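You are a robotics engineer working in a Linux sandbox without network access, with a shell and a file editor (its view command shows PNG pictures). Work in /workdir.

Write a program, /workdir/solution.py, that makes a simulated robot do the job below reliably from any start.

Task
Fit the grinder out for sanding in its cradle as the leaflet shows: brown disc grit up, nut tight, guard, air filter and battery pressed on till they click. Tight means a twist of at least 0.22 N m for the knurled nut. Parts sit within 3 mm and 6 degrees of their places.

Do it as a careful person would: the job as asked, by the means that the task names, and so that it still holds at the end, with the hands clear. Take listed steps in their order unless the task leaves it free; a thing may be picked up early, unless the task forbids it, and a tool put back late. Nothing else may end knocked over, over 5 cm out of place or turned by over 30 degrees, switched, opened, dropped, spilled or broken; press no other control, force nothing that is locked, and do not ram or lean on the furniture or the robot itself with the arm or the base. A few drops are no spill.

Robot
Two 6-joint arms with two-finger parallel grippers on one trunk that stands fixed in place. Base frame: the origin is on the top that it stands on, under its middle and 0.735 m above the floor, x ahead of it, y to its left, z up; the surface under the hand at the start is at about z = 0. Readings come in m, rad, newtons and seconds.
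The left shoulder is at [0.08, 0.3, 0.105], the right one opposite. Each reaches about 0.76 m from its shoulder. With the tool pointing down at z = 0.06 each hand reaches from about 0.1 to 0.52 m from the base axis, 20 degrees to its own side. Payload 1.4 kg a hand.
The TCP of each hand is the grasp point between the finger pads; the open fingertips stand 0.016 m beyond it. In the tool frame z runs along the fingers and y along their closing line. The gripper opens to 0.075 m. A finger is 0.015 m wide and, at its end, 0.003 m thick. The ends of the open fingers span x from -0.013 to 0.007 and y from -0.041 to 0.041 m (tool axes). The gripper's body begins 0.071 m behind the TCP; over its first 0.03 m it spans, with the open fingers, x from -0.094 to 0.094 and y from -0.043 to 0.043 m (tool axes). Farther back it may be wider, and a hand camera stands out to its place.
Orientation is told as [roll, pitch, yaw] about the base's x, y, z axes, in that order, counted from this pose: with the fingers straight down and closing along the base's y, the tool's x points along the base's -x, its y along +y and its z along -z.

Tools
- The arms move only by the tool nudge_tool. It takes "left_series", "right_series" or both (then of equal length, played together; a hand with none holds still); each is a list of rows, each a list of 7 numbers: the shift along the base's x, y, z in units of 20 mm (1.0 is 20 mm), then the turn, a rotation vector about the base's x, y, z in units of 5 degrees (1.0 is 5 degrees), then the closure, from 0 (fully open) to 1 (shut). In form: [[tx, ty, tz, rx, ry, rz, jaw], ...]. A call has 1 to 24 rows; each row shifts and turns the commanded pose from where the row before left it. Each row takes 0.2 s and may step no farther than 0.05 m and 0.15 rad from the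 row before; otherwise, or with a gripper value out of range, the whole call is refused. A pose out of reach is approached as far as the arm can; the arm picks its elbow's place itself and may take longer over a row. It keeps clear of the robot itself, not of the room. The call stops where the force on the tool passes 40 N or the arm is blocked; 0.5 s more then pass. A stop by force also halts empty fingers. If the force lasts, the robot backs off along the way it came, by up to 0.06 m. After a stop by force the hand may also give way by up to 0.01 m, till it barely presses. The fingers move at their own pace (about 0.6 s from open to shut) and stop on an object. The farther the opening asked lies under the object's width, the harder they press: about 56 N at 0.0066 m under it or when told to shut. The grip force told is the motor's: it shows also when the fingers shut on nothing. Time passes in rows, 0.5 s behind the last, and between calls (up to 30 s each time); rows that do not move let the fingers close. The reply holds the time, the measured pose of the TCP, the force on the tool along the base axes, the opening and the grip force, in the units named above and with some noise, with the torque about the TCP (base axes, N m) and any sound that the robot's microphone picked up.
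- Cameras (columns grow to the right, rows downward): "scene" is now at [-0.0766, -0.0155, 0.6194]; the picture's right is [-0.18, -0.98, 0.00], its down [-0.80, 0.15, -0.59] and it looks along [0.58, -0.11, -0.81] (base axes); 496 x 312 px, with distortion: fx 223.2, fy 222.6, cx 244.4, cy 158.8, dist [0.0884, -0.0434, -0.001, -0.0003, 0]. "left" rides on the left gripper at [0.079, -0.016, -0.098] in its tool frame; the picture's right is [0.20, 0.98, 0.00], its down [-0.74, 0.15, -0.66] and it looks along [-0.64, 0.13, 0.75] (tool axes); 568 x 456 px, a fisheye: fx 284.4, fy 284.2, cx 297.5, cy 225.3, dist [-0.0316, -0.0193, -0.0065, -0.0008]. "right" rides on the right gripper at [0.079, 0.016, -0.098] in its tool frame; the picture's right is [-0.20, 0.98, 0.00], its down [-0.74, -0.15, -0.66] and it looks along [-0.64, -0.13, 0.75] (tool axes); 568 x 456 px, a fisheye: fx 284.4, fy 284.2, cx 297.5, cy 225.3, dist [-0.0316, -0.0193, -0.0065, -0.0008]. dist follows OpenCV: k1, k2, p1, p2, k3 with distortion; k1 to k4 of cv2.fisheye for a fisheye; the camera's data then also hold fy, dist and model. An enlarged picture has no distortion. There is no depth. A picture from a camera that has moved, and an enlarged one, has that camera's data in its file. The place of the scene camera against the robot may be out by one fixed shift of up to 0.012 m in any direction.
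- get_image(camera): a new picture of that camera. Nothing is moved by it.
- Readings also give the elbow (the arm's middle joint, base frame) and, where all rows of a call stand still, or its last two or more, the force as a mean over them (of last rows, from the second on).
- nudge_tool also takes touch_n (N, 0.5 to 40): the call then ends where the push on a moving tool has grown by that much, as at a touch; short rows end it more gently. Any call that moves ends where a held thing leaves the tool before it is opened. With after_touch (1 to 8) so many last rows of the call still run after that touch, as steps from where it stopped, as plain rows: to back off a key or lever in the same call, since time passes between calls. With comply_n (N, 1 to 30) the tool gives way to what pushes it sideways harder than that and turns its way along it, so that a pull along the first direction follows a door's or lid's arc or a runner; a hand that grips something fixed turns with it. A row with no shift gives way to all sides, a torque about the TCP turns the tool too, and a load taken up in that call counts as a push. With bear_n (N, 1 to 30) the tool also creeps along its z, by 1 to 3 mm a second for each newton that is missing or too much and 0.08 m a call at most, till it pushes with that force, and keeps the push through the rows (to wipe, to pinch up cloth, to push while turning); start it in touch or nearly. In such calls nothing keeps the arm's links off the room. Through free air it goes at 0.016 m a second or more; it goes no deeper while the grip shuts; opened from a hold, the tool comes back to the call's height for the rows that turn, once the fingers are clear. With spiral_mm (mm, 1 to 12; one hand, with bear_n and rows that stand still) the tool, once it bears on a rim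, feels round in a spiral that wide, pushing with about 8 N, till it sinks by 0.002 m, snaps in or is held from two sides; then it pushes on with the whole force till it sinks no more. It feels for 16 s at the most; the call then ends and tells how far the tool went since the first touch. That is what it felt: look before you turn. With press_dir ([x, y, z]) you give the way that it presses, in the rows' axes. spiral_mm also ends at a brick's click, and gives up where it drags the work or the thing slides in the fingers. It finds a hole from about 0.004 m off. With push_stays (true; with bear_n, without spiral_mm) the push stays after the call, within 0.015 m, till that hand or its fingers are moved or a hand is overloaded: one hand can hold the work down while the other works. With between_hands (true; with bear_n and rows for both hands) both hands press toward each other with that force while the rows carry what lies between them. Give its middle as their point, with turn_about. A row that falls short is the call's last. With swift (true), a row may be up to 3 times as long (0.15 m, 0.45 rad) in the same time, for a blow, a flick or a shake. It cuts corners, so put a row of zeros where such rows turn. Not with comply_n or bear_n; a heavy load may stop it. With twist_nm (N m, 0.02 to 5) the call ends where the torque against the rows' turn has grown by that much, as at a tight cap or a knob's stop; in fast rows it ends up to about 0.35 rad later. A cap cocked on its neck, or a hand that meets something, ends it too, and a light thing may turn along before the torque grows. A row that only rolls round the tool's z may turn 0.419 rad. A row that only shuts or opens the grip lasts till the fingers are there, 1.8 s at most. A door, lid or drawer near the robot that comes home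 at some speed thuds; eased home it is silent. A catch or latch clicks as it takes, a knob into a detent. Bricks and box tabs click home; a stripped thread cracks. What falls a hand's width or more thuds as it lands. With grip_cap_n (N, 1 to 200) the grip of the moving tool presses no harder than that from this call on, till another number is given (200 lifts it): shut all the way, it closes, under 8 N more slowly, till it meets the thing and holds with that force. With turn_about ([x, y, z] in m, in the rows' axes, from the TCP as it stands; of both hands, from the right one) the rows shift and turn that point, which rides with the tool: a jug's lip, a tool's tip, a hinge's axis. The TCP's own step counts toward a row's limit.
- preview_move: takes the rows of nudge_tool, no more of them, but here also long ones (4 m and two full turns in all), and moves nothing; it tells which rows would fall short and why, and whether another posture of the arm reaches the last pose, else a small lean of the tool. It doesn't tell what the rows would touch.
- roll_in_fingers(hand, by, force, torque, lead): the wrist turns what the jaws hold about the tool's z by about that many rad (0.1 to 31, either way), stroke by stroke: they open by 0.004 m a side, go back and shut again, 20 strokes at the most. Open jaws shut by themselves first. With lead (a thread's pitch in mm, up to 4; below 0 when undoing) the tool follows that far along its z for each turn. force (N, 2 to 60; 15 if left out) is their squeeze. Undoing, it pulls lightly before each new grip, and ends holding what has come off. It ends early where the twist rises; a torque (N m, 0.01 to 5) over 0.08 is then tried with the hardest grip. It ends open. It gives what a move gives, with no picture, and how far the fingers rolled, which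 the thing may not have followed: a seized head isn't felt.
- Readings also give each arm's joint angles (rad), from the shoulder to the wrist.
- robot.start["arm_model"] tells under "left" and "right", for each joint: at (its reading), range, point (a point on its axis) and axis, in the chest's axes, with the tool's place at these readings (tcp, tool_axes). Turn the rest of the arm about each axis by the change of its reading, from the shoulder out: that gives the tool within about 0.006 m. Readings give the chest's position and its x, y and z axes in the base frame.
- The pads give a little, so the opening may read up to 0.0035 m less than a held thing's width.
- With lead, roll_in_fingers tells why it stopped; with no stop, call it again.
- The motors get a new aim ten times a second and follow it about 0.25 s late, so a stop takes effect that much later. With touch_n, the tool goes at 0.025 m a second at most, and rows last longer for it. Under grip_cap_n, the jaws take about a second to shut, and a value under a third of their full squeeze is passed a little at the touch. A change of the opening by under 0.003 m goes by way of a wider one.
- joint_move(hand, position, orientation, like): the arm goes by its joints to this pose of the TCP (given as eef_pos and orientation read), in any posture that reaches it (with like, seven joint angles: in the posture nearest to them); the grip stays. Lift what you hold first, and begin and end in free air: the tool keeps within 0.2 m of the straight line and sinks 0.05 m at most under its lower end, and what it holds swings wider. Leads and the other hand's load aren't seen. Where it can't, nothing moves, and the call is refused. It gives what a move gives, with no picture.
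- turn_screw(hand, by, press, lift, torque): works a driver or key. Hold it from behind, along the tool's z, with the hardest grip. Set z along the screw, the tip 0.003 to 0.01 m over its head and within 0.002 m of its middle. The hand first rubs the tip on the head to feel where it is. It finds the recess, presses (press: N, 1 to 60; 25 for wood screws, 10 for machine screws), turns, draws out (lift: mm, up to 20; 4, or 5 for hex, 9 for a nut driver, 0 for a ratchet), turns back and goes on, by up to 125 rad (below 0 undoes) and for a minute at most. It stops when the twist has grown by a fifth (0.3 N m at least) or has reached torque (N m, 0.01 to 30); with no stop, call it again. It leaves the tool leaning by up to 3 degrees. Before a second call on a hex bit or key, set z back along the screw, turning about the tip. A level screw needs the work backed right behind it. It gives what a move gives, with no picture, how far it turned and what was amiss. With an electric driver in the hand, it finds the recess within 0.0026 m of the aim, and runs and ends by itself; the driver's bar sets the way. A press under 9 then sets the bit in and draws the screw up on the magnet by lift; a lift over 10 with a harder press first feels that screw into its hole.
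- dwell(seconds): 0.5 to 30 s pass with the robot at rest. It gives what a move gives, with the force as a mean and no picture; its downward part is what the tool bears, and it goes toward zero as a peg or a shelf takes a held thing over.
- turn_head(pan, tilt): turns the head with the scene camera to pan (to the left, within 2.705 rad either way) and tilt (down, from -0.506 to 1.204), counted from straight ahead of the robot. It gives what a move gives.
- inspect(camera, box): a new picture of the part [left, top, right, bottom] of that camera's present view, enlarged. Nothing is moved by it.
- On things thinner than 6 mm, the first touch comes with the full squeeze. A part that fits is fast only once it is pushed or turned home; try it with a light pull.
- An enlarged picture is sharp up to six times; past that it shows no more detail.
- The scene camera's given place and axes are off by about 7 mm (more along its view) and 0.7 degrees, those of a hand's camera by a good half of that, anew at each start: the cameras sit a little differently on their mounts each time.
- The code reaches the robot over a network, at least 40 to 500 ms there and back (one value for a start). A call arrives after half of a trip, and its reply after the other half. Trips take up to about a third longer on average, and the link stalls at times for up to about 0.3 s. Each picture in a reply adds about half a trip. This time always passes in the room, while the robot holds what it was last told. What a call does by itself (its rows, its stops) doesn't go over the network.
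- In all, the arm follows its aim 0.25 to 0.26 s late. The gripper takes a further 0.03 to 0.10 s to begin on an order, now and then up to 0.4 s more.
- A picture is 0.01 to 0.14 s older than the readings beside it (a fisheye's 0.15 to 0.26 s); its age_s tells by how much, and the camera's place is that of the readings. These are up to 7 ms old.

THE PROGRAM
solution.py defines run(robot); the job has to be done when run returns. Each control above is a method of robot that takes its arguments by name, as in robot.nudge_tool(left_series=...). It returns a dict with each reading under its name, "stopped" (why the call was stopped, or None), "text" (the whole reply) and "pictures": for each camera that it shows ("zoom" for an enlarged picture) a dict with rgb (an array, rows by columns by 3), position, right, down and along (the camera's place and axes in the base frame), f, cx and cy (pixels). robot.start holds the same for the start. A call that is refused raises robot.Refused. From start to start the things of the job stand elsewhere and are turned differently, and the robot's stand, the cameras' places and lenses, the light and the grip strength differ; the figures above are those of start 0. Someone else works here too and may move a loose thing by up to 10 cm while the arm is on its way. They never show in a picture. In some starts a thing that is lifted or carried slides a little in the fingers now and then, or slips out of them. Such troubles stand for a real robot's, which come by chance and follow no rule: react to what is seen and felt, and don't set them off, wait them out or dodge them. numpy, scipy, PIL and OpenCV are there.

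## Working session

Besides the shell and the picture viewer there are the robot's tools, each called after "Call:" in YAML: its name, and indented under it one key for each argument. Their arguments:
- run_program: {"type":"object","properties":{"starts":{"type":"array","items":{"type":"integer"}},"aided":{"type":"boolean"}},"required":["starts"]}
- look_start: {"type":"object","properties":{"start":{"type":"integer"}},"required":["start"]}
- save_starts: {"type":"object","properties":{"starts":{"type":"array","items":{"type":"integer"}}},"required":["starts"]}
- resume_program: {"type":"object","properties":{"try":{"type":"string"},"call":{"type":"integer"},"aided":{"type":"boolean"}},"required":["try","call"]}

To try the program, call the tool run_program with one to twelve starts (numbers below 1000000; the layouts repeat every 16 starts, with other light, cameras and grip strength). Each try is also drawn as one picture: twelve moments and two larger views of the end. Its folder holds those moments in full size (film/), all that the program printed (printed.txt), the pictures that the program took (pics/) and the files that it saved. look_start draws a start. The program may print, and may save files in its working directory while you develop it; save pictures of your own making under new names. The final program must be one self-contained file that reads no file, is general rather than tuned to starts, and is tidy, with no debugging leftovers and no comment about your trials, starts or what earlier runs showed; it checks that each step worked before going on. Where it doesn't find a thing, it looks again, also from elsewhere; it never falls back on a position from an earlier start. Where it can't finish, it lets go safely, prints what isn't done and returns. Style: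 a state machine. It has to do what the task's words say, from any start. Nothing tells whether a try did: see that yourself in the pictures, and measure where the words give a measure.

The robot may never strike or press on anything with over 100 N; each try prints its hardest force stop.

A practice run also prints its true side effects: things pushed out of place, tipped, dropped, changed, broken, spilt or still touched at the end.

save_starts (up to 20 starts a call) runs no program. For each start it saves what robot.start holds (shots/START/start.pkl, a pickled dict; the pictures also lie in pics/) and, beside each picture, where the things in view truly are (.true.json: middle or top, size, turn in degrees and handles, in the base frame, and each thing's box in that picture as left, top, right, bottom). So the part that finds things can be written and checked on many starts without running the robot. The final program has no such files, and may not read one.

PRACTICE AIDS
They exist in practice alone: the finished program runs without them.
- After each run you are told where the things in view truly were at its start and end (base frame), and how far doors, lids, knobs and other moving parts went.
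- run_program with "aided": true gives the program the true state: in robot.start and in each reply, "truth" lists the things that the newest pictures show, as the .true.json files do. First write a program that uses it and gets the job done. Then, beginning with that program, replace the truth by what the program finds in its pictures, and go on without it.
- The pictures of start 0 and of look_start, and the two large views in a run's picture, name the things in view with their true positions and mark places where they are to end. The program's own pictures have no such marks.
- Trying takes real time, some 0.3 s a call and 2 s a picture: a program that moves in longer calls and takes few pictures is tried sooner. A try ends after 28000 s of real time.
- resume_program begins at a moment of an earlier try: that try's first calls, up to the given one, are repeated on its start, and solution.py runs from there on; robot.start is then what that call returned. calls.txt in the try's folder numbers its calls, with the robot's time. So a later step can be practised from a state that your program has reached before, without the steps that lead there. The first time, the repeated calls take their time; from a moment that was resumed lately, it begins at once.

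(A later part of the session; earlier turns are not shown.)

```bash
cd /workdir; cat src/90_job.py
```

```text
# ---------------------------------------------------------------------------------------------------------------------
# The job
# ---------------------------------------------------------------------------------------------------------------------

# How far a thing may have been shifted since it was last seen, from the least on.
AT_REST = (spread((0.1, 0.1, 0.01), (0.01, 0.01, 0.1)), spread((6, 6, 0.1), (0.1, 0.1, 6)))
IN_CRADLE = (spread(0.05, 0.03), spread((3, 1, 0.7), (1.5, 0.3, 0.5)))
IN_FINGERS = (spread((0.1, 0.03, 0.1), (0.05, 0.2, 0.05)), spread((4, 0.5, 4), (2, 8, 2)))
ON_SEAT = (spread((0.5, 0.5, 2), 1.5), spread((2, 2, 7), 5))

MOST_SETBACKS, MOST_SHIFTS = 8, 5
MOST_PUSH = 20
LIGHT_GRIP, FULL_GRIP = 12, 200
MOST_NUT_TURNS = 8
SEATED_TWIST, TIGHT_TWIST = 0.12, 0.45


class Job:
    """A state machine: each state is a method that returns the next one."""

    def __init__(self, robot):
        self.world = World()
        self.arms, self.eyes = Arms(robot, self.world), Eyes(robot, self.world)
        self.planner = Planner(self.world)
        self.chooser = Chooser(self.world, self.planner)
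        self.to_do = list(PARTS)
        self.side, self.take, self.spin = "left", None, np.eye(4)
        self.shifts = self.setbacks = self.attempts = 0
        self.stroke, self.twists = None, []

    def run(self):
        state = self.survey
        while state:
            try:
                state = state()
            except Setback as setback:
                state = self.recover(setback)

    def recover(self, setback):
        print(f"Setback: {setback}.")
        self.setbacks += 1
        return self.take_stock if self.setbacks <= MOST_SETBACKS else self.give_up

    @property
    def name(self):
        return self.to_do[0]

    @property
    def part(self):
        return PARTS[self.name]

    @property
    def holder(self):
        """What the part moves with: a hand, the grinder, or nothing."""
        return self.world.parent[self.name] if self.name in self.world.shapes else None

    # Getting about and looking

    def try_travel(self, side, goal, opening=None):
        """Takes an arm to these joint angles, once the other is out of its way; tells whether there was a clear way."""
        if side != self.side:
            self.park()
            self.side = side
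        way = self.planner.route(side, goal, max(self.world.gap[side], opening or 0))
        if way is not None and self.arms.follow(side, way[1:], opening=opening):
            raise Setback("the arm was stopped on its way")
        return way is not None

    def travel(self, side, goal, opening=None):
        if not self.try_travel(side, goal, opening):
            raise Setback("no clear way was found")

    def park(self):
        if np.abs(self.world.true_joints(self.side) - PARK).max() > 0.15:
            self.travel(self.side, PARK)

    def draw_back(self, wider=(0,)):
        """Opens the hand and draws it back, by the opening and the way that leave the most room."""
        world, side = self.world, self.side
        here, obstacles = world.pose(side), self.planner.obstacles()
        ways = [np.array([near_as_can(side, shift(*unit(share * EZ - here[:3, 2]) * k) @ here) for k in (0.008, 0.016, 0.027, 0.04)])
                for share in (0, 0.5, 2, 100)]
        way, opening = max(product(ways, np.minimum(world.gap[side] + np.array(wider), FULL_GAP)), key=lambda pair: (
            self.planner.clearance(side, *pair, obstacles, close=True).clip(max=AMPLE_CLEARANCE).mean()))
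        if any(wider):
            self.arms.jaws(side, opening)
        self.arms.follow(side, way, SLOW, free=False)

    def let_go(self):
        self.draw_back((0.005, 0.009, 0.014))

    def look_from_near(self, points):
        """Brings a hand's camera to where it shows the most of these points; tells whether there is such a place."""
        return any(self.try_travel(side, joints, FULL_GAP) for side, joints in self.eyes.viewpoints(self.planner, points)[:6])

    def look_about(self, picture):
        """Learns from all the standing things that a picture shows."""
        for name in ("grinder", "cradle", *list(KINDS)[1:]):
            if name in self.world.shapes and not self.world.parent[name]:
                if self.eyes.share_in_view(picture.camera, self.eyes.points_of(name), (name,)) > 0.35:
                    self.world.observe(picture, name, GOOD_FIT)

    def hunt(self, names):
        """Looks at the unseen parts of the table, by the scene camera and then by hand, till these things are found."""
        def missing():
            return [name for name in names if name not in self.world.shapes]

        self.park()
        picture = self.eyes.scene_survey()
        if picture:
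            self.eyes.search(picture, missing())
        for _ in range(5):
            if missing() and self.look_from_near(TABLE[self.eyes.unseen] + 0.005 * EZ):
                picture = self.eyes.whole(self.side)
                self.look_about(picture)
                self.eyes.search(picture, missing())
        return not missing()

    def look_at_rest(self, picture, needed):
        if self.world.track(picture, self.name, AT_REST, needed).quality < needed:
            self.eyes.lose(self.name)
            raise Setback(f"the {self.part.title} is no longer where it was")

    # The part in the hand

    def is_gripped(self):
        width = self.take.grip.width
        return self.world.gap[self.side] > max(width - 0.006, 0.6 * width - 0.001)

    def is_seen_in_hand(self, picture):
        rates = adjoint(inverse(self.world.value[self.name]))
        return self.world.track(picture, self.name, [rates @ upset @ rates.T for upset in IN_FINGERS]).quality >= FAIR_FIT

    def is_held(self):
        return self.is_gripped() and self.is_seen_in_hand(self.eyes.close_up(self.side, self.eyes.points_of(self.name)))

    def check_hold(self):
        if not self.is_held():
            raise Setback(f"the {self.part.title} is not in the hand")

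    def points_at_seat(self):
        around = np.array(lattice((-0.03, 0.03), (-0.03, 0.03), (0.09, 0.13)))
        return np.vstack([self.eyes.points_of(self.name), carry(self.world.pose("grinder") @ self.part.at(0), around)])

    def look_at_seat(self, *cameras):
        """Measures the held part against the grinder."""
        seen = False
        for camera in cameras if self.is_gripped() else ():
            picture = self.eyes.close_up(camera, self.points_at_seat())
            self.world.track(picture, "grinder", IN_CRADLE)
            seen |= self.is_seen_in_hand(picture)
        if not seen:
            raise Setback(f"the {self.part.title} is not in the hand")

    def tool_over_seat(self, height):
        place = self.world.pose("grinder") @ self.part.at(height) @ self.spin @ turn(1, self.part.lean)
        return place @ inverse(self.world.value[self.name])

    def on_grinder(self):
        return self.world.relative(self.name, "grinder")[0]

    def off_seat(self):
        """The part's place against its seat, in the grinder's axes."""
        return self.on_grinder()[:3, 3] - self.part.seat

    def height(self):
        return self.on_grinder()[2, 3]

    def lower(self, height, enough):
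        """Lowers the part to a height, and circles there till it has got under enough; tells whether it has."""
        for radius in (0, 0.002, 0.0035):
            goal = self.tool_over_seat(height)
            circling = [shift(*radius * way) @ goal for way in (*circle(12), 0 * EZ) if radius]
            way = [*self.arms.straight(self.side, self.world.pose(self.side), goal), *(joint_angles(self.side, T) for T in circling)]
            self.arms.follow(self.side, way, SLOW, free=False)
            self.look_at_seat(self.side, "scene")
            if self.height() < enough:
                return True
        return False

    def is_on_seat(self, camera, height):
        """Looks whether the part that was let go lies level at this height of its seat."""
        world, name = self.world, self.name
        world.put(name, self.part.at(height) @ self.spin, spread(0.3, 0.5), "grinder")
        picture = self.eyes.close_up(camera, self.points_at_seat())
        world.track(picture, "grinder", IN_CRADLE)
        if world.track(picture, name, ON_SEAT).quality < FAIR_FIT:
            return None
        off = inverse(self.part.at(height) @ self.spin) @ self.on_grinder()
        return norm(off[:3, 3]) < 0.003 and lean_of(off) < 6 * DEG

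    def check_seat(self, height):
        self.park()
        sits = self.is_on_seat("scene", height)
        if not sits and self.look_from_near(self.eyes.points_of(self.name)):
            sits = self.is_on_seat(self.side, height)
        if sits is None:
            self.eyes.lose(self.name)
        if not sits:
            raise Setback(f"the {self.part.title} does not sit in its place")

    # The nut on the spindle

    def tools_at_nut(self, above=0.0):
        return self.world.pose("grinder") @ shift(z=NUT_GRIP_HEIGHT + above) @ self.stroke

    def pinch_nut(self, force):
        self.arms.jaws(self.side, 0.0, grip_cap_n=force)
        if not self.is_gripped():
            raise Setback("the nut is not between the fingers")

    def turn_nut(self, tools, pace):
        """Turns the hand through these poses; gives the twist about the spindle that it then feels."""
        if self.arms.follow(self.side, joint_angles(self.side, tools), pace, free=False):
            raise Setback("the hand was stopped at the nut")
        lever = self.world.pose(self.side)[:3, 3] - self.world.pose("nut")[:3, 3]
        return self.arms.reply[self.side + "_wrist_torque"][2] + np.cross(lever, self.arms.reply[self.side + "_force"])[2]

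    def swing_back(self):
        self.arms.jaws(self.side, self.take.grip.opening)
        self.arms.follow(self.side, joint_angles(self.side, self.tools_at_nut(0.001)[::-1]), SWINGING)

    # The states

    def survey(self):
        for side in SIDES:
            self.eyes.mount_hand_camera(side, self.arms.reply)
        for side in SIDES:
            self.arms.follow(side, [np.r_[self.world.joints[side][0], PARK[1:]], PARK])
        self.eyes.mount_scene_camera()
        self.hunt(KINDS)
        return self.find

    def find(self):
        for name in ("grinder", self.name):
            if name not in self.world.shapes and not self.hunt([name]):
                self.eyes.unseen = WORK_AREA.copy()
                raise Setback(f"the {name} was not found")
        return self.approach

    def approach(self):
        world, name = self.world, self.name
        takes = self.chooser.best_takes(name, self.shifts < 2 and not KINDS[name].level)
        for take in [take for take in takes if take.direct or self.shifts < MOST_SHIFTS][:12]:
            if self.try_travel(take.side, joint_angles(take.side, take.tool(world.pose(name), HOVER)), take.grip.opening):
                self.take = take
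                break
        else:
            self.eyes.lose(name)
            raise Setback(f"the {self.part.title} cannot be gripped where it lies")
        picture = self.eyes.whole(self.side)
        self.look_about(picture)
        self.look_at_rest(picture, GOOD_FIT)
        return self.close_in

    def close_in(self):
        world, name, side, take = self.world, self.name, self.side, self.take
        self.arms.glide(side, take.tool(world.pose(name), 0.028))
        self.look_at_rest(self.eyes.close_up(side, self.eyes.points_of(name)), FAIR_FIT)
        way = [take.tool(world.pose(name), back) for back in (0.022, 0.015, 0.008, 0 if KINDS[name].level else -0.003)]
        if self.arms.follow(side, joint_angles(side, np.array(way)), SLOW, free=False):
            raise Setback("the hand was stopped on its way in")
        return self.grasp if take.slide is None else self.drag

    def drag(self):
        world, name, take = self.world, self.name, self.take
        self.shifts += 1
        way = np.array([shift(z=-0.003) @ take.slid(world.pose(name), k) for k in range(1, len(take.slide))])
        self.arms.follow(self.side, joint_angles(self.side, way), SLOW, free=False)
        world.value[name] = shift(*take.slide[-1, :3]) @ world.value[name]
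        world.loosen(name, spread((4, 4, 0), 0))
        self.arms.glide(self.side, shift(z=0.01) @ world.pose(self.side), SLOW, free=False)
        self.draw_back()
        return self.approach

    def grasp(self):
        world, arms, name, side, held = self.world, self.arms, self.name, self.side, self.take.grip.held
        if KINDS[name].level:
            arms.jaws(side, 0.0, grip_cap_n=10)
            arms.glide(side, shift(z=0.03) @ world.pose(side), SLOW, free=False)
        arms.jaws(side, 0.0, grip_cap_n=FULL_GRIP)
        world.put(name, inverse(held), adjoint(held) @ spread((3, 0.7, 3), (1.5, 4, 1.5)) @ adjoint(held).T, side)
        if not self.is_gripped():
            raise Setback(f"the fingers missed the {self.part.title}")
        self.attempts = 0
        return self.lift

    def lift(self):
        world, side = self.world, self.side
        here = world.pose(side)
        ways = [np.array([near_as_can(side, shift(*way * k) @ here) for k in (0.02, 0.035, HOVER)]) for way in (EZ, -here[:3, 2])]
        obstacles, load = self.planner.obstacles(), self.planner.load(side)
        way = max(ways, key=lambda Q: min(0.01, self.planner.clearance(side, Q, world.gap[side], obstacles, load).min()))
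        self.arms.follow(side, way, STEADY)
        self.check_hold()
        return self.carry if self.take.direct else self.set_aside

    def set_aside(self):
        world, name, side = self.world, self.name, self.side
        self.shifts += 1
        place = self.chooser.resting_place(name, side, inverse(world.value[name]), world.gap[side])
        if place is None:
            raise Setback(f"there is no room to put the {self.part.title} down")
        self.travel(side, joint_angles(side, shift(z=0.03) @ place @ inverse(world.value[name])))
        self.check_hold()
        self.arms.glide(side, shift(z=-0.003) @ place @ inverse(world.value[name]), SLOW, free=False)
        world.attach(name, None)
        self.let_go()
        world.loosen(name, spread(2, 2))
        world.rest(name, place)
        self.arms.follow(side, [near_as_can(side, shift(z=0.02) @ world.pose(side))], STEADY)
        return self.approach if self.setbacks <= MOST_SETBACKS else self.give_up

    def carry(self):
        world, name, side, part = self.world, self.name, self.side, self.part
        self.attempts += 1
        eases = self.chooser.seat_ease(name, side, inverse(world.value[name]), world.gap[side])
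        if (eases.max() <= 0 or self.attempts > 3) and not KINDS[name].level:
            return self.set_aside
        if eases.max() <= 0:
            raise Setback(f"the {part.title} cannot be fitted as it is held")
        self.spin = spins_of(name)[np.argmax(eases + 0.1 * (np.roll(eases, 1) + np.roll(eases, -1)))]
        self.travel(side, near_as_can(side, self.tool_over_seat(part.clear + 0.025)))
        self.look_at_seat("scene", side)
        return self.align

    def align(self):
        side, height = self.side, self.part.entry + 0.004
        self.arms.clicks = 0
        self.arms.glide(side, self.tool_over_seat(height + 0.009), SLOW)
        self.look_at_seat(side, "scene")
        for _ in range(4):
            self.arms.settle(side, self.tool_over_seat(height))
            if norm(self.off_seat()[:2]) < 0.8 * MM:
                break
        self.look_at_seat(side)
        return self.insert

    def insert(self):
        part = self.part
        if not self.lower(max(part.entry - 0.01, part.release - 0.002), part.entry - 0.0033):
            if self.height() > part.entry - 0.0005 or norm(self.off_seat()[:2]) > 0.0015:
                raise Setback(f"the {part.title} does not go on")
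        if self.height() > part.release + 0.003 and not self.lower(part.release, part.release + 0.006):
            raise Setback(f"the {part.title} jams")
        return self.press if part.clicks and not self.arms.clicks else self.release

    def press(self):
        """Pushes ever harder till the part clicks. If none is heard, a light pull tells whether it is fast."""
        arms, side = self.arms, self.side
        aim, force = arms.aim[side], 0
        point = (self.world.pose(side)[:3, 3] + 2 * self.world.pose(self.name)[:3, 3]) / 3
        push = -np.r_[EZ, np.cross(point, EZ)]
        while not arms.clicks and force < MOST_PUSH:
            arms.bear(side, aim, push, force + np.array([1, 2, 3, 3]))
            force += 3
        arms.bear(side, aim, push, np.linspace(force, 0, 5))
        if not arms.clicks:
            arms.glide(side, shift(z=0.02) @ self.world.pose(side), SLOW, free=False)
            self.look_at_seat(side, "scene")
            if self.off_seat()[2] > 0.002:
                raise Setback(f"the {self.part.title} did not click")
            arms.glide(side, self.world.pose(side), SLOW, free=False)
        return self.release

    def release(self):
        self.world.attach(self.name, "grinder")
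        self.let_go()
        return self.reach_nut if self.name == "nut" else self.verify

    def reach_nut(self):
        world = self.world
        side, grip, angles = self.chooser.stroke()
        self.take, self.stroke, self.twists = replace(self.take, side=side, grip=grip), turn(2, angles) @ grip.tool, []
        self.travel(side, near_as_can(side, self.tools_at_nut(0.03)[0]), grip.opening)
        for above in (0.03, 0.012):
            self.arms.follow(side, [near_as_can(side, self.tools_at_nut(above)[0])], SLOW)
            if self.is_on_seat(side, min(self.height(), self.part.release)) is None:
                self.eyes.lose("nut")
                raise Setback("the nut is not on the spindle")
            world.observe(self.eyes.close_up(side, self.eyes.points_of("disc")), "disc")
        self.arms.settle(side, self.tools_at_nut()[0])
        return self.screw

    def screw(self):
        """One stroke, with a grip so light that it slips once the nut is seated."""
        self.pinch_nut(LIGHT_GRIP + 3 * self.setbacks)
        self.twists.append(self.turn_nut(self.tools_at_nut(), SWINGING))
        self.swing_back()
        turns = len(self.twists) * (len(self.stroke) - 1) * STROKE_STEP / 360
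        if turns > MOST_NUT_TURNS + 1:
            raise Setback("the nut does not run down")
        return self.tighten if turns > MOST_NUT_TURNS or self.twists[-1] > np.median(self.twists) + SEATED_TWIST else self.screw

    def tighten(self):
        """With the full grip, step by step, till the twist has grown well past what is asked."""
        self.pinch_nut(FULL_GRIP)
        for step, tool in enumerate(self.tools_at_nut()[1:]):
            twist = self.turn_nut(tool[None], SLOW) - np.median(self.twists)
            if twist > TIGHT_TWIST:
                self.let_go()
                return self.verify
            if step > 3 and twist < SEATED_TWIST:
                break
        self.arms.jaws(self.side, self.take.grip.opening)
        self.arms.follow(self.side, joint_angles(self.side, self.tools_at_nut()[step::-1]), SWINGING)
        return self.screw

    def verify(self):
        self.check_seat(self.part.seat[2])
        self.to_do.pop(0)
        self.shifts = self.setbacks = 0
        return self.find if self.to_do else self.finish

    def take_stock(self):
        """After a setback: finds out whether the hand still has the part, and gets it clear."""
        world, side = self.world, self.side
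        if self.holder == side and self.is_held():
            rise = self.part.clear + 0.02 - self.height() if norm(self.off_seat()[:2]) < 0.02 else 0.02
            self.arms.follow(side, [near_as_can(side, shift(z=z) @ world.pose(side)) for z in np.linspace(0, max(rise, 0.01), 6)[1:]], STEADY)
            return self.carry if self.take.direct else self.set_aside
        if self.holder == side:
            self.eyes.lose(self.name)
        if self.planner.clearance(side, world.true_joints(side)[None], world.gap[side], self.planner.obstacles()) < ROUTE_CLEARANCE:
            self.let_go()
        return self.reach_nut if self.name == "nut" and self.holder == "grinder" else self.find

    def finish(self):
        self.park()
        print("The grinder is fitted out for sanding.")

    def give_up(self):
        """Puts down what the hand holds, draws the arm back and tells what is left."""
        if self.holder in SIDES and self.setbacks == MOST_SETBACKS + 1 and self.is_gripped():
            self.setbacks += 1
            return self.set_aside
        with suppress(Setback):
            if self.holder not in SIDES:
                self.let_go()
            self.park()
        print("Not done: " + ", ".join(PARTS[name].title for name in self.to_do) + ".")


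def run(robot):
    Job(robot).run()
```

```bash
cd /workdir; cat src/00_geometry.py src/10_kinematics.py src/60_arms.py
```

```text
"""Fits a cordless grinder out for sanding: guard, flange, pad, disc, nut, air filter, battery.

Edge models of the parts are laid on the camera pictures; a Kalman filter turns these fits into the poses of
the parts and the errors of arms and cameras. A state machine (class Job) fetches and fits one part after another.
"""
import copy
from contextlib import suppress
from dataclasses import dataclass, replace
from functools import lru_cache
from itertools import product

import cv2
import numpy as np
from scipy.spatial import ConvexHull
from scipy.spatial.transform import Rotation

# ---------------------------------------------------------------------------------------------------------------------
# Geometry. A pose is a 4 x 4 matrix, a twist a shift followed by a rotation vector.
# ---------------------------------------------------------------------------------------------------------------------

MM = 0.001
DEG = np.pi / 180
EX, EY, EZ = np.eye(3)
norm = np.linalg.norm


def unit(v):
    v = np.asarray(v, float)
    return v / (norm(v, axis=-1, keepdims=True) + 1e-12)


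def wrap(angle):
    return (angle + np.pi) % (2 * np.pi) - np.pi


def shift(x=0.0, y=0.0, z=0.0):
    T = np.eye(4)
    T[:3, 3] = x, y, z
    return T


def turn(axis, angle):
    """The turn about the x, y or z axis (0, 1, 2); an array of angles gives an array of poses."""
    i, j = (axis + 1) % 3, (axis + 2) % 3
    T = np.zeros(np.shape(angle) + (4, 4))
    T[..., 3, 3] = T[..., axis, axis] = 1
    T[..., i, i] = T[..., j, j] = np.cos(angle)
    T[..., j, i] = np.sin(angle)
    T[..., i, j] = -np.sin(angle)
    return T


def pose(position, rotation):
    T = shift(*position)
    T[:3, :3] = rotation
    return T


def inverse(T):
    return pose(-T[:3, :3].T @ T[:3, 3], T[:3, :3].T)


def carry(T, X):
    """The points X as moved by the pose, or by each of the poses, T."""
    return X @ np.swapaxes(T[..., :3, :3], -1, -2) + T[..., None, :3, 3]


def from_twist(x):
    return pose(x[:3], Rotation.from_rotvec(x[3:]).as_matrix())


def to_twist(T):
    return np.r_[T[:3, 3], Rotation.from_matrix(T[:3, :3]).as_rotvec()]


def adjoint(T):
    R = T[:3, :3]
    return np.block([[R, np.cross(T[:3, 3], R.T).T], [np.zeros((3, 3)), R]])


def between(A, B, share):
    """The pose that lies this share of the straight way from A to B."""
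    return A @ from_twist(share * to_twist(inverse(A) @ B))


def yaw_of(T):
    return np.arctan2(T[1, 0], T[0, 0])


def lean_of(T):
    return np.arccos(np.clip(T[2, 2], -1, 1))


def circle(count, first=0.0, last=360.0):
    """Level unit vectors, evenly spread between two angles in degrees."""
    a = (first + (np.arange(count) + 0.5) / count * (last - first)) * DEG
    return np.stack([np.cos(a), np.sin(a), 0 * a], 1)


# ---------------------------------------------------------------------------------------------------------------------
# The arms' kinematics
# ---------------------------------------------------------------------------------------------------------------------

SIDES = {"left": 1.0, "right": -1.0}
JOINT_LOW = np.array([-2.58309, -1.53589, 0.03491, -1.53589, 0.03491, -2.05949])
JOINT_HIGH = np.array([3.01942, 2.05949, 3.05433, 1.53589, 3.10669, 2.05949])
SHOULDER, UPPER_ARM, FOREARM, WRIST = 0.02, 0.264, (0.245, 0.06), 0.074
ROLL_TO_TOOL = shift(0.1663, 0, -0.044) @ turn(1, np.pi / 2)
FINGERS_DOWN = np.diag([-1.0, 1.0, -1.0, 1.0])
FULL_GAP = 0.075


def base_of(side):
    return np.array([0.06, 0.3 * SIDES[side], 0.105])


def link_frames(side, q):
    """The frames of the six links and of the tool, for one set of joint angles or an array of sets."""
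    s, q = SIDES[side], np.moveaxis(np.asarray(q), -1, 0)
    steps = (shift(*base_of(side)) @ turn(2, -s * q[0]), shift(x=SHOULDER) @ turn(1, q[1]),
             shift(z=UPPER_ARM) @ turn(1, q[2] - np.pi / 2), shift(x=FOREARM[0], z=FOREARM[1]) @ turn(1, q[3]),
             shift(x=WRIST) @ turn(2, s * (q[4] - np.pi / 2)), turn(0, -s * q[5]), ROLL_TO_TOOL)
    frames = [steps[0]]
    for step in steps[1:]:
        frames.append(frames[-1] @ step)
    return frames


def tool_pose(side, q):
    return link_frames(side, q)[-1]


def joint_twists(side, q):
    """Each joint's twist about the base frame's origin, as columns."""
    s = SIDES[side]
    columns = []
    for frame, axis in zip(link_frames(side, q), (-s * EZ, EY, EY, EY, s * EZ, -s * EX)):
        axis = frame[:3, :3] @ axis
        columns.append(np.r_[np.cross(frame[:3, 3], axis), axis])
    return np.array(columns).T


def joint_angles(side, T):
    """The joint angles for one tool pose or an array of them, elbow up; NaN where it is out of reach."""
    s, F = SIDES[side], T @ inverse(ROLL_TO_TOOL)
    w = F[..., :3, 3] - base_of(side)
    swing = np.arctan2(w[..., 1], w[..., 0])
    G = turn(2, -swing) @ F
    bend = np.arcsin(np.clip(G[..., 1, 0], -1, 1))
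    pitch = wrap(np.arctan2(-G[..., 2, 0], G[..., 0, 0]) - np.pi / 2) + np.pi / 2
    H = turn(2, -bend) @ turn(1, -pitch) @ G
    out = np.hypot(w[..., 0], w[..., 1]) - SHOULDER - WRIST * np.cos(pitch)
    up = w[..., 2] + WRIST * np.sin(pitch)
    forearm = np.hypot(*FOREARM)
    cosine = (out ** 2 + up ** 2 - UPPER_ARM ** 2 - forearm ** 2) / (2 * UPPER_ARM * forearm)
    elbow = np.arccos(np.where(np.abs(cosine) <= 1, cosine, np.nan))
    q2 = np.arctan2(out, up) - np.arctan2(forearm * np.sin(elbow), UPPER_ARM + forearm * np.cos(elbow))
    q3 = elbow + np.arctan2(FOREARM[1], FOREARM[0])
    return np.stack([-s * swing, q2, q3, pitch + np.pi / 2 - q2 - q3, s * bend + np.pi / 2,
                     -s * np.arctan2(H[..., 2, 1], H[..., 1, 1])], -1)


def joint_room(q):
    """How far the joints are from their limits and the arm from being stretched out; below zero if out of reach."""
    room = np.minimum(q - JOINT_LOW, JOINT_HIGH - q).min(-1)
    return np.nan_to_num(np.minimum(room, (q[..., 2] - 0.4) / 2), nan=-1.0)


def pointing(heading, tilt, roll=0.0):
    """The tool's turn with its fingers tilted from straight down toward a heading."""
    return turn(2, heading) @ turn(1, -tilt) @ FINGERS_DOWN @ turn(2, roll)


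def tool_reading(reply, side):
    turned = Rotation.from_euler("xyz", reply[side + "_orientation"]).as_matrix()
    return pose(reply[side + "_eef_pos"], turned) @ FINGERS_DOWN


# ---------------------------------------------------------------------------------------------------------------------
# Moving the arms
# ---------------------------------------------------------------------------------------------------------------------

FRICTION = np.array([10, 17, 17, 19, 15, 15]) * 1e-3
STIFFNESS = np.array([60, 60, 60, 30, 8, 8])
LEAST_MOTION = np.array([8, 10, 12, 16, 16, 20]) * 1e-3
SWINGING, BRISK, STEADY, SLOW = 0.045, 0.035, 0.012, 0.004


class Setback(Exception):
    """A step did not go as planned."""


class Arms:
    """Each joint trails its aim by its friction, against its way of going, and by a sag that is measured on the go."""

    def __init__(self, robot, world):
        self.robot, self.world = robot, world
        self.read(robot.start)
        self.aim = {side: tool_reading(robot.start, side) for side in SIDES}
        self.opening = dict(world.gap)
        self.going = {side: np.zeros(6) for side in SIDES}
        self.sag = {side: np.zeros(6) for side in SIDES}
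        self.clicks = 0

    def read(self, reply):
        self.reply = reply
        for side in SIDES:
            self.world.read_arm(side, joint_angles(side, tool_reading(reply, side)), reply[side + "_finger_gap"])

    def row(self, side, aim, opening):
        turned = Rotation.from_matrix(aim[:3, :3] @ self.aim[side][:3, :3].T).as_rotvec()
        moved, self.aim[side] = aim[:3, 3] - self.aim[side][:3, 3], aim
        self.opening[side] = opening
        return [*map(float, moved / 0.02), *map(float, turned / (5 * DEG)), float(np.clip(1 - opening / FULL_GAP, 0, 1))]

    def play(self, side, aims, openings=None, **options):
        """Sends the aims as rows; tells why the call was stopped, if it was."""
        openings = np.broadcast_to(self.opening[side] if openings is None else openings, len(aims))
        for first in range(0, len(aims), 24):
            before, rows = self.aim[side], [self.row(side, *pair) for pair in list(zip(aims, openings))[first:first + 24]]
            try:
                self.read(self.robot.nudge_tool(**{side + "_series": rows}, **options))
            except self.robot.Refused as refusal:
                self.aim[side] = before
                raise Setback(f"a move was refused ({refusal})") from refusal
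            self.clicks += any(sound in self.reply["text"] for sound in ("click", "snap"))
            if self.reply["stopped"]:
                self.aim[side] = tool_reading(self.reply, side)
                self.going[side] = np.zeros(6)
                return self.reply["stopped"]
        return None

    def aims_for(self, side, points, pace):
        """Aims that lead the arm along a true joint path, easing in and out."""
        path = dense(np.asarray(points), 0.002) - self.world.joint_error(side)
        tools = tool_pose(side, path)
        turned = Rotation.from_matrix(tools[1:, :3, :3] @ np.swapaxes(tools[:-1, :3, :3], 1, 2)).magnitude()
        rows = np.maximum(norm(np.diff(path, axis=0) * JOINT_REACH, axis=1) / pace, turned / min(3 * pace + 0.005, 0.135))
        rows = np.r_[0, np.cumsum(np.maximum(rows, norm(np.diff(tools[:, :3, 3], axis=0), axis=1) / pace))]
        count = int(np.ceil(rows[-1])) + 2
        speeds = np.minimum(1, np.minimum((np.arange(count) + 1) / 2, (count - np.arange(count)) / 3))
        marks = np.cumsum(speeds) / speeds.sum() * rows[-1]
        aims, turning_point = [], path[0]
        for q in np.array([np.interp(marks, rows, joint) for joint in path.T]).T:
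            moves = np.abs(q - turning_point) > 0.0015
            self.going[side] = np.where(moves, np.sign(q - turning_point), self.going[side])
            turning_point = np.where(moves, q, turning_point)
            aim = tool_pose(side, np.clip(q + self.sag[side] + FRICTION * self.going[side], JOINT_LOW, JOINT_HIGH))
            last = aims[-1] if aims else self.aim[side]
            step = to_twist(inverse(last) @ aim)
            parts = int(max(norm(step[:3]) / 0.047, norm(step[3:]) / 0.143)) + 1
            aims += [between(last, aim, (k + 1) / parts) for k in range(parts)]
        return aims

    def follow(self, side, points, pace=BRISK, opening=None, free=True, **options):
        """Follows a true joint path from where the arm is. After a free move the sag is measured anew."""
        if not np.isfinite(points).all():
            raise Setback("a pose is out of reach")
        before = self.world.joints[side]
        aims = self.aims_for(side, [self.world.true_joints(side), *points], pace)
        stopped = self.play(side, aims, opening, **options)
        if free and not stopped:
            sag = joint_angles(side, self.aim[side]) - self.world.joints[side] - FRICTION * self.going[side]
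            went = np.abs(np.diff([before, *(np.array(points) - self.world.joint_error(side))], axis=0)).max(0)
            self.sag[side] = np.where((went > 0.6 * LEAST_MOTION) & np.isfinite(sag), sag, self.sag[side])
        return stopped

    def straight(self, side, start, goal):
        """The true joint path along the straight way between two tool poses."""
        step = to_twist(inverse(start) @ goal)
        count = int(max(norm(step[:3]) / 0.01, norm(step[3:]) / 0.05)) + 1
        return joint_angles(side, np.array([between(start, goal, (k + 1) / count) for k in range(count)]))

    def glide(self, side, goal, pace=STEADY, **options):
        return self.follow(side, self.straight(side, self.world.pose(side), goal), pace, **options)

    def run_up(self, side, goal, way):
        """The joint angles from which every joint has a definite way to go as the tool comes along this vector."""
        end = joint_angles(side, goal)
        motion = end - joint_angles(side, shift(*-way) @ goal)
        direction = np.where(np.abs(motion) > 0.002, np.sign(motion), np.where(self.going[side] < 0, -1, 1))
        return end - direction * np.maximum(np.abs(motion), LEAST_MOTION)

    def settle(self, side, goal, way=-0.008 * EZ):
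        """Comes to a pose exactly. Friction bars small corrections, so it backs off and comes in again."""
        start, end = self.run_up(side, goal, way), joint_angles(side, goal)
        before = self.world.true_joints(side)
        aims = self.aims_for(side, [before, start], STEADY) + self.aims_for(side, [start, end], SLOW)
        stopped = self.play(side, aims)
        if not stopped:
            self.sag[side] = joint_angles(side, self.aim[side]) - self.world.joints[side] - FRICTION * self.going[side]
        return stopped

    def bear(self, side, aim, wrench, shares):
        """Adds to an aim the joint offsets with which the arm exerts a wrench (about the origin), a share in each row."""
        offsets = wrench @ joint_twists(side, self.world.true_joints(side)) / STIFFNESS
        return self.play(side, tool_pose(side, joint_angles(side, aim) + np.outer(shares, offsets)))

    def jaws(self, side, opening, **options):
        return self.play(side, [self.aim[side]], opening, **options)
```

```bash
cd /workdir; cat src/40_world.py src/50_planner.py
```

```text
# ---------------------------------------------------------------------------------------------------------------------
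# What is known about the room: a Kalman filter over the things' poses and the errors of the arms and cameras
# ---------------------------------------------------------------------------------------------------------------------

JOINT_OFFSET = np.array([12, 12, 12, 25, 30, 40]) * 1e-3
JOINT_SLACK = np.array([3.0, 2.0, 2.0, 3.5, 3.5, 3.5]) * 1e-3
FAIR_FIT, GOOD_FIT, SURE_FIT = 0.42, 0.55, 0.74


def spread(shifts, turns):
    """The covariance of a twist, from its deviations in mm and in degrees."""
    return np.diag(np.r_[np.broadcast_to(shifts, 3) * MM, np.broadcast_to(turns, 3) * DEG] ** 2)


class World:
    """Each unknown is a pose against its parent, or a set of six joint errors. The hands are frames too."""

    def __init__(self):
        self.value, self.parent, self.slot, self.shapes = {}, {}, {}, {}
        self.covariance = np.zeros((0, 0))
        self.joints, self.gap = {}, {}
        for side in SIDES:
            self.put(side + " offset", np.zeros(6), np.diag(JOINT_OFFSET ** 2))
            self.put(side + " slack", np.zeros(6), np.diag(JOINT_SLACK ** 2))

    def copy(self):
        twin = copy.copy(self)
        twin.__dict__ = {name: value.copy() for name, value in vars(self).items()}
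        return twin

    def put(self, name, value, covariance, parent=None):
        if name not in self.slot:
            self.slot[name] = slice(len(self.covariance), len(self.covariance) + 6)
            self.covariance = np.pad(self.covariance, (0, 6))
        k = self.slot[name]
        self.value[name], self.parent[name] = value, parent
        self.covariance[k, :] = self.covariance[:, k] = 0
        self.covariance[k, k] = covariance

    def add(self, name, shape, T, covariance, parent=None):
        self.put(name, T, covariance, parent)
        self.shapes[name] = shape

    def put_seen(self, camera, name, shape, T):
        """Adds a thing that lies at rest where the camera shows it; its place shares the camera's error."""
        self.add(name, shape, inverse(self.eye(camera)) @ T, spread((8, 8, 20), 5), camera + " camera")
        self.attach(name, None)
        self.rest(name, T)

    def rest(self, name, T):
        """Takes in that the thing has the height and the lean of pose T."""
        now, H = self.relative(name, None)
        H = np.kron(np.eye(2), now[:3, :3]) @ H
        flat = np.diag(np.r_[0, 0, 1 / (0.2 * MM), 1 / (0.15 * DEG), 1 / (0.15 * DEG), 0] ** 2)
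        lean = np.cross(now[:3, :3] @ T[2, :3], EZ)
        self.update(H, flat, flat @ np.r_[T[:3, 3] - now[:3, 3], lean])

    def forget(self, name):
        self.shapes.pop(name, None)

    def loosen(self, name, covariance):
        self.covariance[self.slot[name], self.slot[name]] += covariance

    def read_arm(self, side, joints, gap):
        """Takes new readings; the slack in the joints is drawn anew the farther they have gone."""
        moved = np.abs(joints - self.joints.get(side, joints))
        keep, k = np.exp(-moved.sum() / 1.5 - np.minimum(moved, 0.01) * 20), self.slot[side + " slack"]
        self.value[side + " slack"] = self.value[side + " slack"] * keep
        self.covariance[k, :] *= keep[:, None]
        self.covariance[:, k] *= keep
        self.covariance[k, k] += np.diag((1 - keep ** 2) * JOINT_SLACK ** 2)
        self.joints[side], self.gap[side] = joints, gap

    def joint_error(self, side):
        return self.value[side + " offset"] + self.value[side + " slack"]

    def true_joints(self, side):
        return self.joints[side] + self.joint_error(side)

    def frame(self, name):
        """A frame's pose, and the rates of its twist about the base frame's origin by all unknowns."""
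        J = np.zeros((6, len(self.covariance)))
        if name is None:
            return np.eye(4), J
        if name in SIDES:
            q = self.true_joints(name)
            J[:, self.slot[name + " offset"]] = J[:, self.slot[name + " slack"]] = joint_twists(name, q)
            return tool_pose(name, q), J
        T, J = self.frame(self.parent[name])
        T = T @ self.value[name]
        J[:, self.slot[name]] = adjoint(T)
        return T, J

    def pose(self, name):
        return self.frame(name)[0]

    def relative(self, name, base):
        """The pose of one frame in another, and the rates of its own twist."""
        (T, J), (B, K) = self.frame(name), self.frame(base)
        return inverse(B) @ T, adjoint(inverse(T)) @ (J - K)

    def attach(self, name, parent):
        """From now on the thing moves with this parent."""
        T, H = self.relative(name, parent)
        change = np.eye(len(self.covariance))
        change[self.slot[name]] = H
        self.value[name], self.parent[name], self.covariance = T, parent, change @ self.covariance @ change.T

    def update(self, H, information, pull):
        gain = self.covariance @ H.T @ np.linalg.inv(np.eye(6) + information @ H @ self.covariance @ H.T)
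        step = gain @ pull
        self.covariance -= gain @ information @ H @ self.covariance
        self.covariance = (self.covariance + self.covariance.T) / 2
        for name, k in self.slot.items():
            value = self.value[name]
            self.value[name] = value + step[k] if value.ndim == 1 else value @ from_twist(step[k])

    def shape(self, name):
        return hand_shape(round(self.gap[name] / MM * 5) / 5) if name in SIDES else self.shapes[name]

    def arm_balls(self, side):
        frames = link_frames(side, self.true_joints(side))
        return np.vstack([np.c_[carry(frames[link], balls[:, :3]), balls[:, 3]] for link, balls in LINK_BALLS.items()])

    def hider(self, view, but=(), own=None):
        """A test for points in the frame of a camera at pose view: which are hidden by the things or the robot."""
        frames = [(self.shape(name), inverse(self.pose(name)) @ view)
                  for name in (*SIDES, *self.shapes) if name not in but]
        balls = [self.arm_balls(side) for side in SIDES if side != own]
        for side in SIDES.keys() - {own}:
            camera = hand_balls(side, 0)[-8:]
            balls.append(np.c_[carry(self.pose(side), camera[:, :3]), camera[:, 3]])
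        balls = np.vstack(balls)
        centres, radii = carry(inverse(view), balls[:, :3]), balls[:, 3]

        def hidden(X):
            along = unit(X) @ centres.T
            crossed = ((centres ** 2).sum(1) - along ** 2 < radii ** 2) & (along > 0) & (along < norm(X, axis=1)[:, None])
            result = crossed.any(1)
            for shape, T in frames:
                result[~result] = shape.hides(T[:3, 3], carry(T, X[~result]))
            return result

        return hidden

    def eye(self, camera):
        return self.pose(camera + " camera")

    def fit(self, picture, name):
        T, H = self.relative(name, picture.camera + " camera")
        hidden = self.hider(self.eye(picture.camera), (name,), picture.camera)
        return fit_edges(picture, self.shape(name), T, H @ self.covariance @ H.T + spread(0.05, 0.02), hidden), H

    def observe(self, picture, name, needed=FAIR_FIT):
        """Fits one thing, or a hand's fingers, to the picture and learns from that if the fit is good enough."""
        fit, H = self.fit(picture, name)
        if fit.quality >= needed:
            self.update(H, fit.information, fit.pull)
        return fit

    def track(self, picture, name, upsets, needed=FAIR_FIT):
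        """Like observe, for a thing that may have been shifted; upsets are covariances, from the least on."""
        fits = []
        for upset in upsets:
            twin = self.copy()
            twin.loosen(name, upset)
            fits.append(twin.fit(picture, name))
            if fits[0][0].quality > SURE_FIT:
                break
        best = max(fit.quality for fit, _ in fits)
        (fit, H), upset = next(pair for pair in zip(fits, upsets) if pair[0][0].quality >= best - 0.04)
        if fit.quality >= needed:
            self.loosen(name, upset)
            self.update(H, fit.information, fit.pull)
        return fit


# ---------------------------------------------------------------------------------------------------------------------
# Clearance and routes. Joint angles here are the true ones.
# ---------------------------------------------------------------------------------------------------------------------

PARK = np.array([-0.5, -0.1, 1.1, 1.2, np.pi / 2, 0.0])
JOINT_REACH = np.array([0.5, 0.5, 0.45, 0.25, 0.2, 0.12])
ROUTE_CLEARANCE, AMPLE_CLEARANCE = 0.025, 0.018
CRUISING_HEIGHT = 0.14
FINGER_WEIGHT = 2.5
LEAST_ROOM, AMPLE_ROOM = 0.07, 0.2


def bounds_shape():
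    """The far end and the sides of the bench, which the arms keep out of."""
    s = Shape()
    s.block((615, -900, 0), (900, 900, 200))
    s.block((730, -900, 0), (900, 900, 900))
    for side in (-1, 1):
        s.block((-300, side * 790, 0), (900, side * 900, 900))
    return s.finish()


FIXTURES = [(pillar_shape(62, 700), np.eye(4)), (bounds_shape(), np.eye(4)),
            *((arm_foot_shape(), shift(*base_of(side)[:2])) for side in SIDES)]


def other(side):
    return "left" if side == "right" else "right"


def dense(points, step=0.008):
    """The joint path through these points, cut so fine that no part of the arm goes much more than a step."""
    path = [points[0]]
        count = max(1, int(np.ceil(norm((b - a) * JOINT_REACH) / step)))
        path += list(np.linspace(a, b, count + 1)[1:])


def near_as_can(side, T):
    """The joint angles for a tool pose, drawn in where it is too far and tilted outward where it is too high."""
    outward, steps = unit((T[:3, 3] - base_of(side)) * (1, 1, 0)), np.array(sorted(lattice(range(20), range(16)), key=sum))
    poses = np.tile(T, (len(steps), 1, 1))
    poses[:, :3, 3] -= 0.006 * steps[:, :1] * outward
    poses[:, :3, :3] = Rotation.from_rotvec(3 * DEG * steps[:, 1:] * np.cross(outward, EZ)).as_matrix() @ T[:3, :3]
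    Q, low, high = joint_angles(side, poses), JOINT_LOW + LEAST_ROOM + 0.02, JOINT_HIGH - LEAST_ROOM - 0.02
    return np.clip(Q[np.argmax((Q[:, 2] > 0.56) & (Q[:, 3] < high[3]))], low, high)


def ball_gaps(centres, radii, balls):
    return (norm(centres[:, :, None] - balls[..., None, :, :3], axis=-1) - radii[:, None] - balls[..., None, :, 3]).min((1, 2))


class Planner:
    def __init__(self, world):
        self.world = world

    def obstacles(self, but=()):
        """The things that do not ride in a hand."""
        world = self.world
        return FIXTURES + [(shape, world.pose(name)) for name, shape in world.shapes.items()
                           if name not in but and world.parent[name] not in SIDES]

    def load(self, side):
        """The points of what this hand holds, in the tool frame."""
        held = [carry(self.world.value[name], shape.skin) for name, shape in self.world.shapes.items()
                if self.world.parent[name] == side]
        return np.vstack(held) if held else None

    @staticmethod
    def distance(X, radii, obstacles, close=False):
        """The least distance of each set of balls. In close work, that of the fingers counts several times."""
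        fine = close & (radii == 0)
        distance = X[..., 2] + 0.01 * fine
        for shape, T in obstacles:
            near = norm(X - carry(T, shape.middle[None]), axis=-1) < shape.reach + radii + ROUTE_CLEARANCE
            matters = np.broadcast_to(radii + ROUTE_CLEARANCE, near.shape)[near]
            distance[near] = np.minimum(distance[near], shape.distance(carry(inverse(T), X[near]), matters))
        return ((distance - radii) * np.where(fine, FINGER_WEIGHT, 1)).min(-1)

    @staticmethod
    def edge_distance(tools, gap, obstacles, wanted):
        """The hand's distance from the things' edges, which may be thin enough to pass between its points."""
        distance, tools = np.ones(len(tools)), tools[wanted]
        edges = np.vstack([carry(T, shape.P) for shape, T in obstacles])
        edges = edges[norm(edges[:, None] - tools[::20, :3, 3], axis=2).min(1, initial=1) < 0.14]
        X = (edges - tools[:, None, :3, 3]) @ tools[:, :3, :3]
        distance[wanted] = hand_shape(round(gap / MM)).distance(X, AMPLE_CLEARANCE / FINGER_WEIGHT).min(1, initial=1)
        return distance

    def clearance(self, side, Q, gap, obstacles, load=None, close=False):
        """For each set of joint angles, the arm's least distance from everything; -1 where it is out of reach."""
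        result = np.full(len(Q), -1.0)
        reached = np.flatnonzero(joint_room(Q) > LEAST_ROOM)
        hand = hand_balls(side, round(gap / MM))
        far_hand = np.r_[carry(self.world.pose(other(side)), np.array([[0, 0, -0.07]]))[0], 0.12]
        far_arm = np.vstack([self.world.arm_balls(other(side)), far_hand])
        for part in np.split(reached, range(300, len(reached), 300)) if len(reached) else ():
            frames = link_frames(side, Q[part])
            groups = {link: carry(frames[link], balls[:, :3]) for link, balls in {**LINK_BALLS, 6: hand}.items()}
            X = np.concatenate([groups[link] for link in (2, 3, 4, 6)], 1)
            radii = np.concatenate([LINK_BALLS[2], LINK_BALLS[3], LINK_BALLS[4], hand])[:, 3]
            least = np.minimum(self.distance(X, radii, obstacles, close), ball_gaps(X[:, ::2], radii[::2], far_arm))
            own = np.concatenate([np.insert(groups[link], 3, LINK_BALLS[link][:, 3], 2) for link in (1, 2)], 1)
            least = np.minimum(least, ball_gaps(groups[6][:, ::-7], hand[::-7, 3], own) + 0.012)
            if close:
                least = np.minimum(least, FINGER_WEIGHT * self.edge_distance(frames[6], gap, obstacles, least > 0))
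            if load is not None:
                least = np.minimum(least, self.distance(carry(frames[6], load), np.zeros(len(load)), obstacles, close))
            result[part] = np.minimum(least, ROUTE_CLEARANCE)
        return result

    def ease(self, side, tools, gaps, obstacles):
        """For each row of tool poses, from 0 (cannot be passed through) to 1 (with room to spare everywhere)."""
        Q = joint_angles(side, tools)
        gaps = np.broadcast_to(gaps, Q.shape[:2])
        ease = np.clip((joint_room(Q).min(1) - LEAST_ROOM) / AMPLE_ROOM, 0, 1)
        for k, gap in product(range(Q.shape[1]), np.unique(gaps)):
            rows = (ease > 0) & (gaps[:, k] == gap)
            clearance = self.clearance(side, Q[rows, k], gap, obstacles, close=True)
            ease[rows] = np.clip(clearance / AMPLE_CLEARANCE, 0, ease[rows])
        return ease

    def route(self, side, goal, gap):
        """The points of a clear joint path to the goal, or None."""
        if joint_room(goal) <= LEAST_ROOM:
            return None
        start, obstacles, load = self.world.true_joints(side), self.obstacles(), self.load(side)
        start = np.clip(start, JOINT_LOW + LEAST_ROOM + 0.01, JOINT_HIGH - LEAST_ROOM - 0.01)
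        ends = np.array([start, goal])
        at_ends = self.clearance(side, ends, gap, obstacles, load)

        def is_clear(points, share):
            path = dense(points, 0.012)
            tips = tool_pose(side, path)[:, :3, 3]
            funnels = tips[[0, -1], 2] + 1.5 * norm(tips[:, None, :2] - tips[[0, -1], :2], axis=2) - 0.015
            if (tips[:, 2] < np.minimum(funnels.min(1), CRUISING_HEIGHT)).any():
                return False
            from_ends = norm((path[:, None] - ends) * JOINT_REACH, axis=2)
            needed = np.minimum((at_ends + 0.15 * from_ends).min(1), ROUTE_CLEARANCE - 0.002)
            needed -= 0.0015 + (1 - share) * np.abs(needed)
            return all((self.clearance(side, path[k::4], gap, obstacles, load) >= needed[k::4]).all() for k in (2, 0, 1, 3))

        def raised(q, by):
            upright = near_as_can(side, shift(z=by) @ tool_pose(side, q))
            return upright if joint_room(upright) > LEAST_ROOM else q - 2.2 * by * np.eye(6)[1]

        def length(points):
            return norm(np.diff(points, axis=0) * JOINT_REACH, axis=1).sum()

        ups, downs = ([raised(q, by) for by in (0.0, 0.03, 0.06, 0.1, 0.15, 0.2)] for q in ends)
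        ways = [[start, up, down, goal] for up, down in product(ups, downs)]
        ways += [[start, up, np.r_[start[0], PARK[1:]], np.r_[goal[0], PARK[1:]], down, goal]
                 for up, down in product(ups[:4], downs[:4])]
        ways += [[start, ups[1], (start + goal + PARK) / 3 + detour, downs[1], goal]
                 for detour in np.random.default_rng(0).normal(0, 0.4, (40, 6))]
        ways = sorted(product(map(np.array, ways), (1, 0.6)), key=lambda way: length(way[0]) - 0.6 * way[1])
        return next((way for way, share in ways if is_clear(way, share)), None)
```

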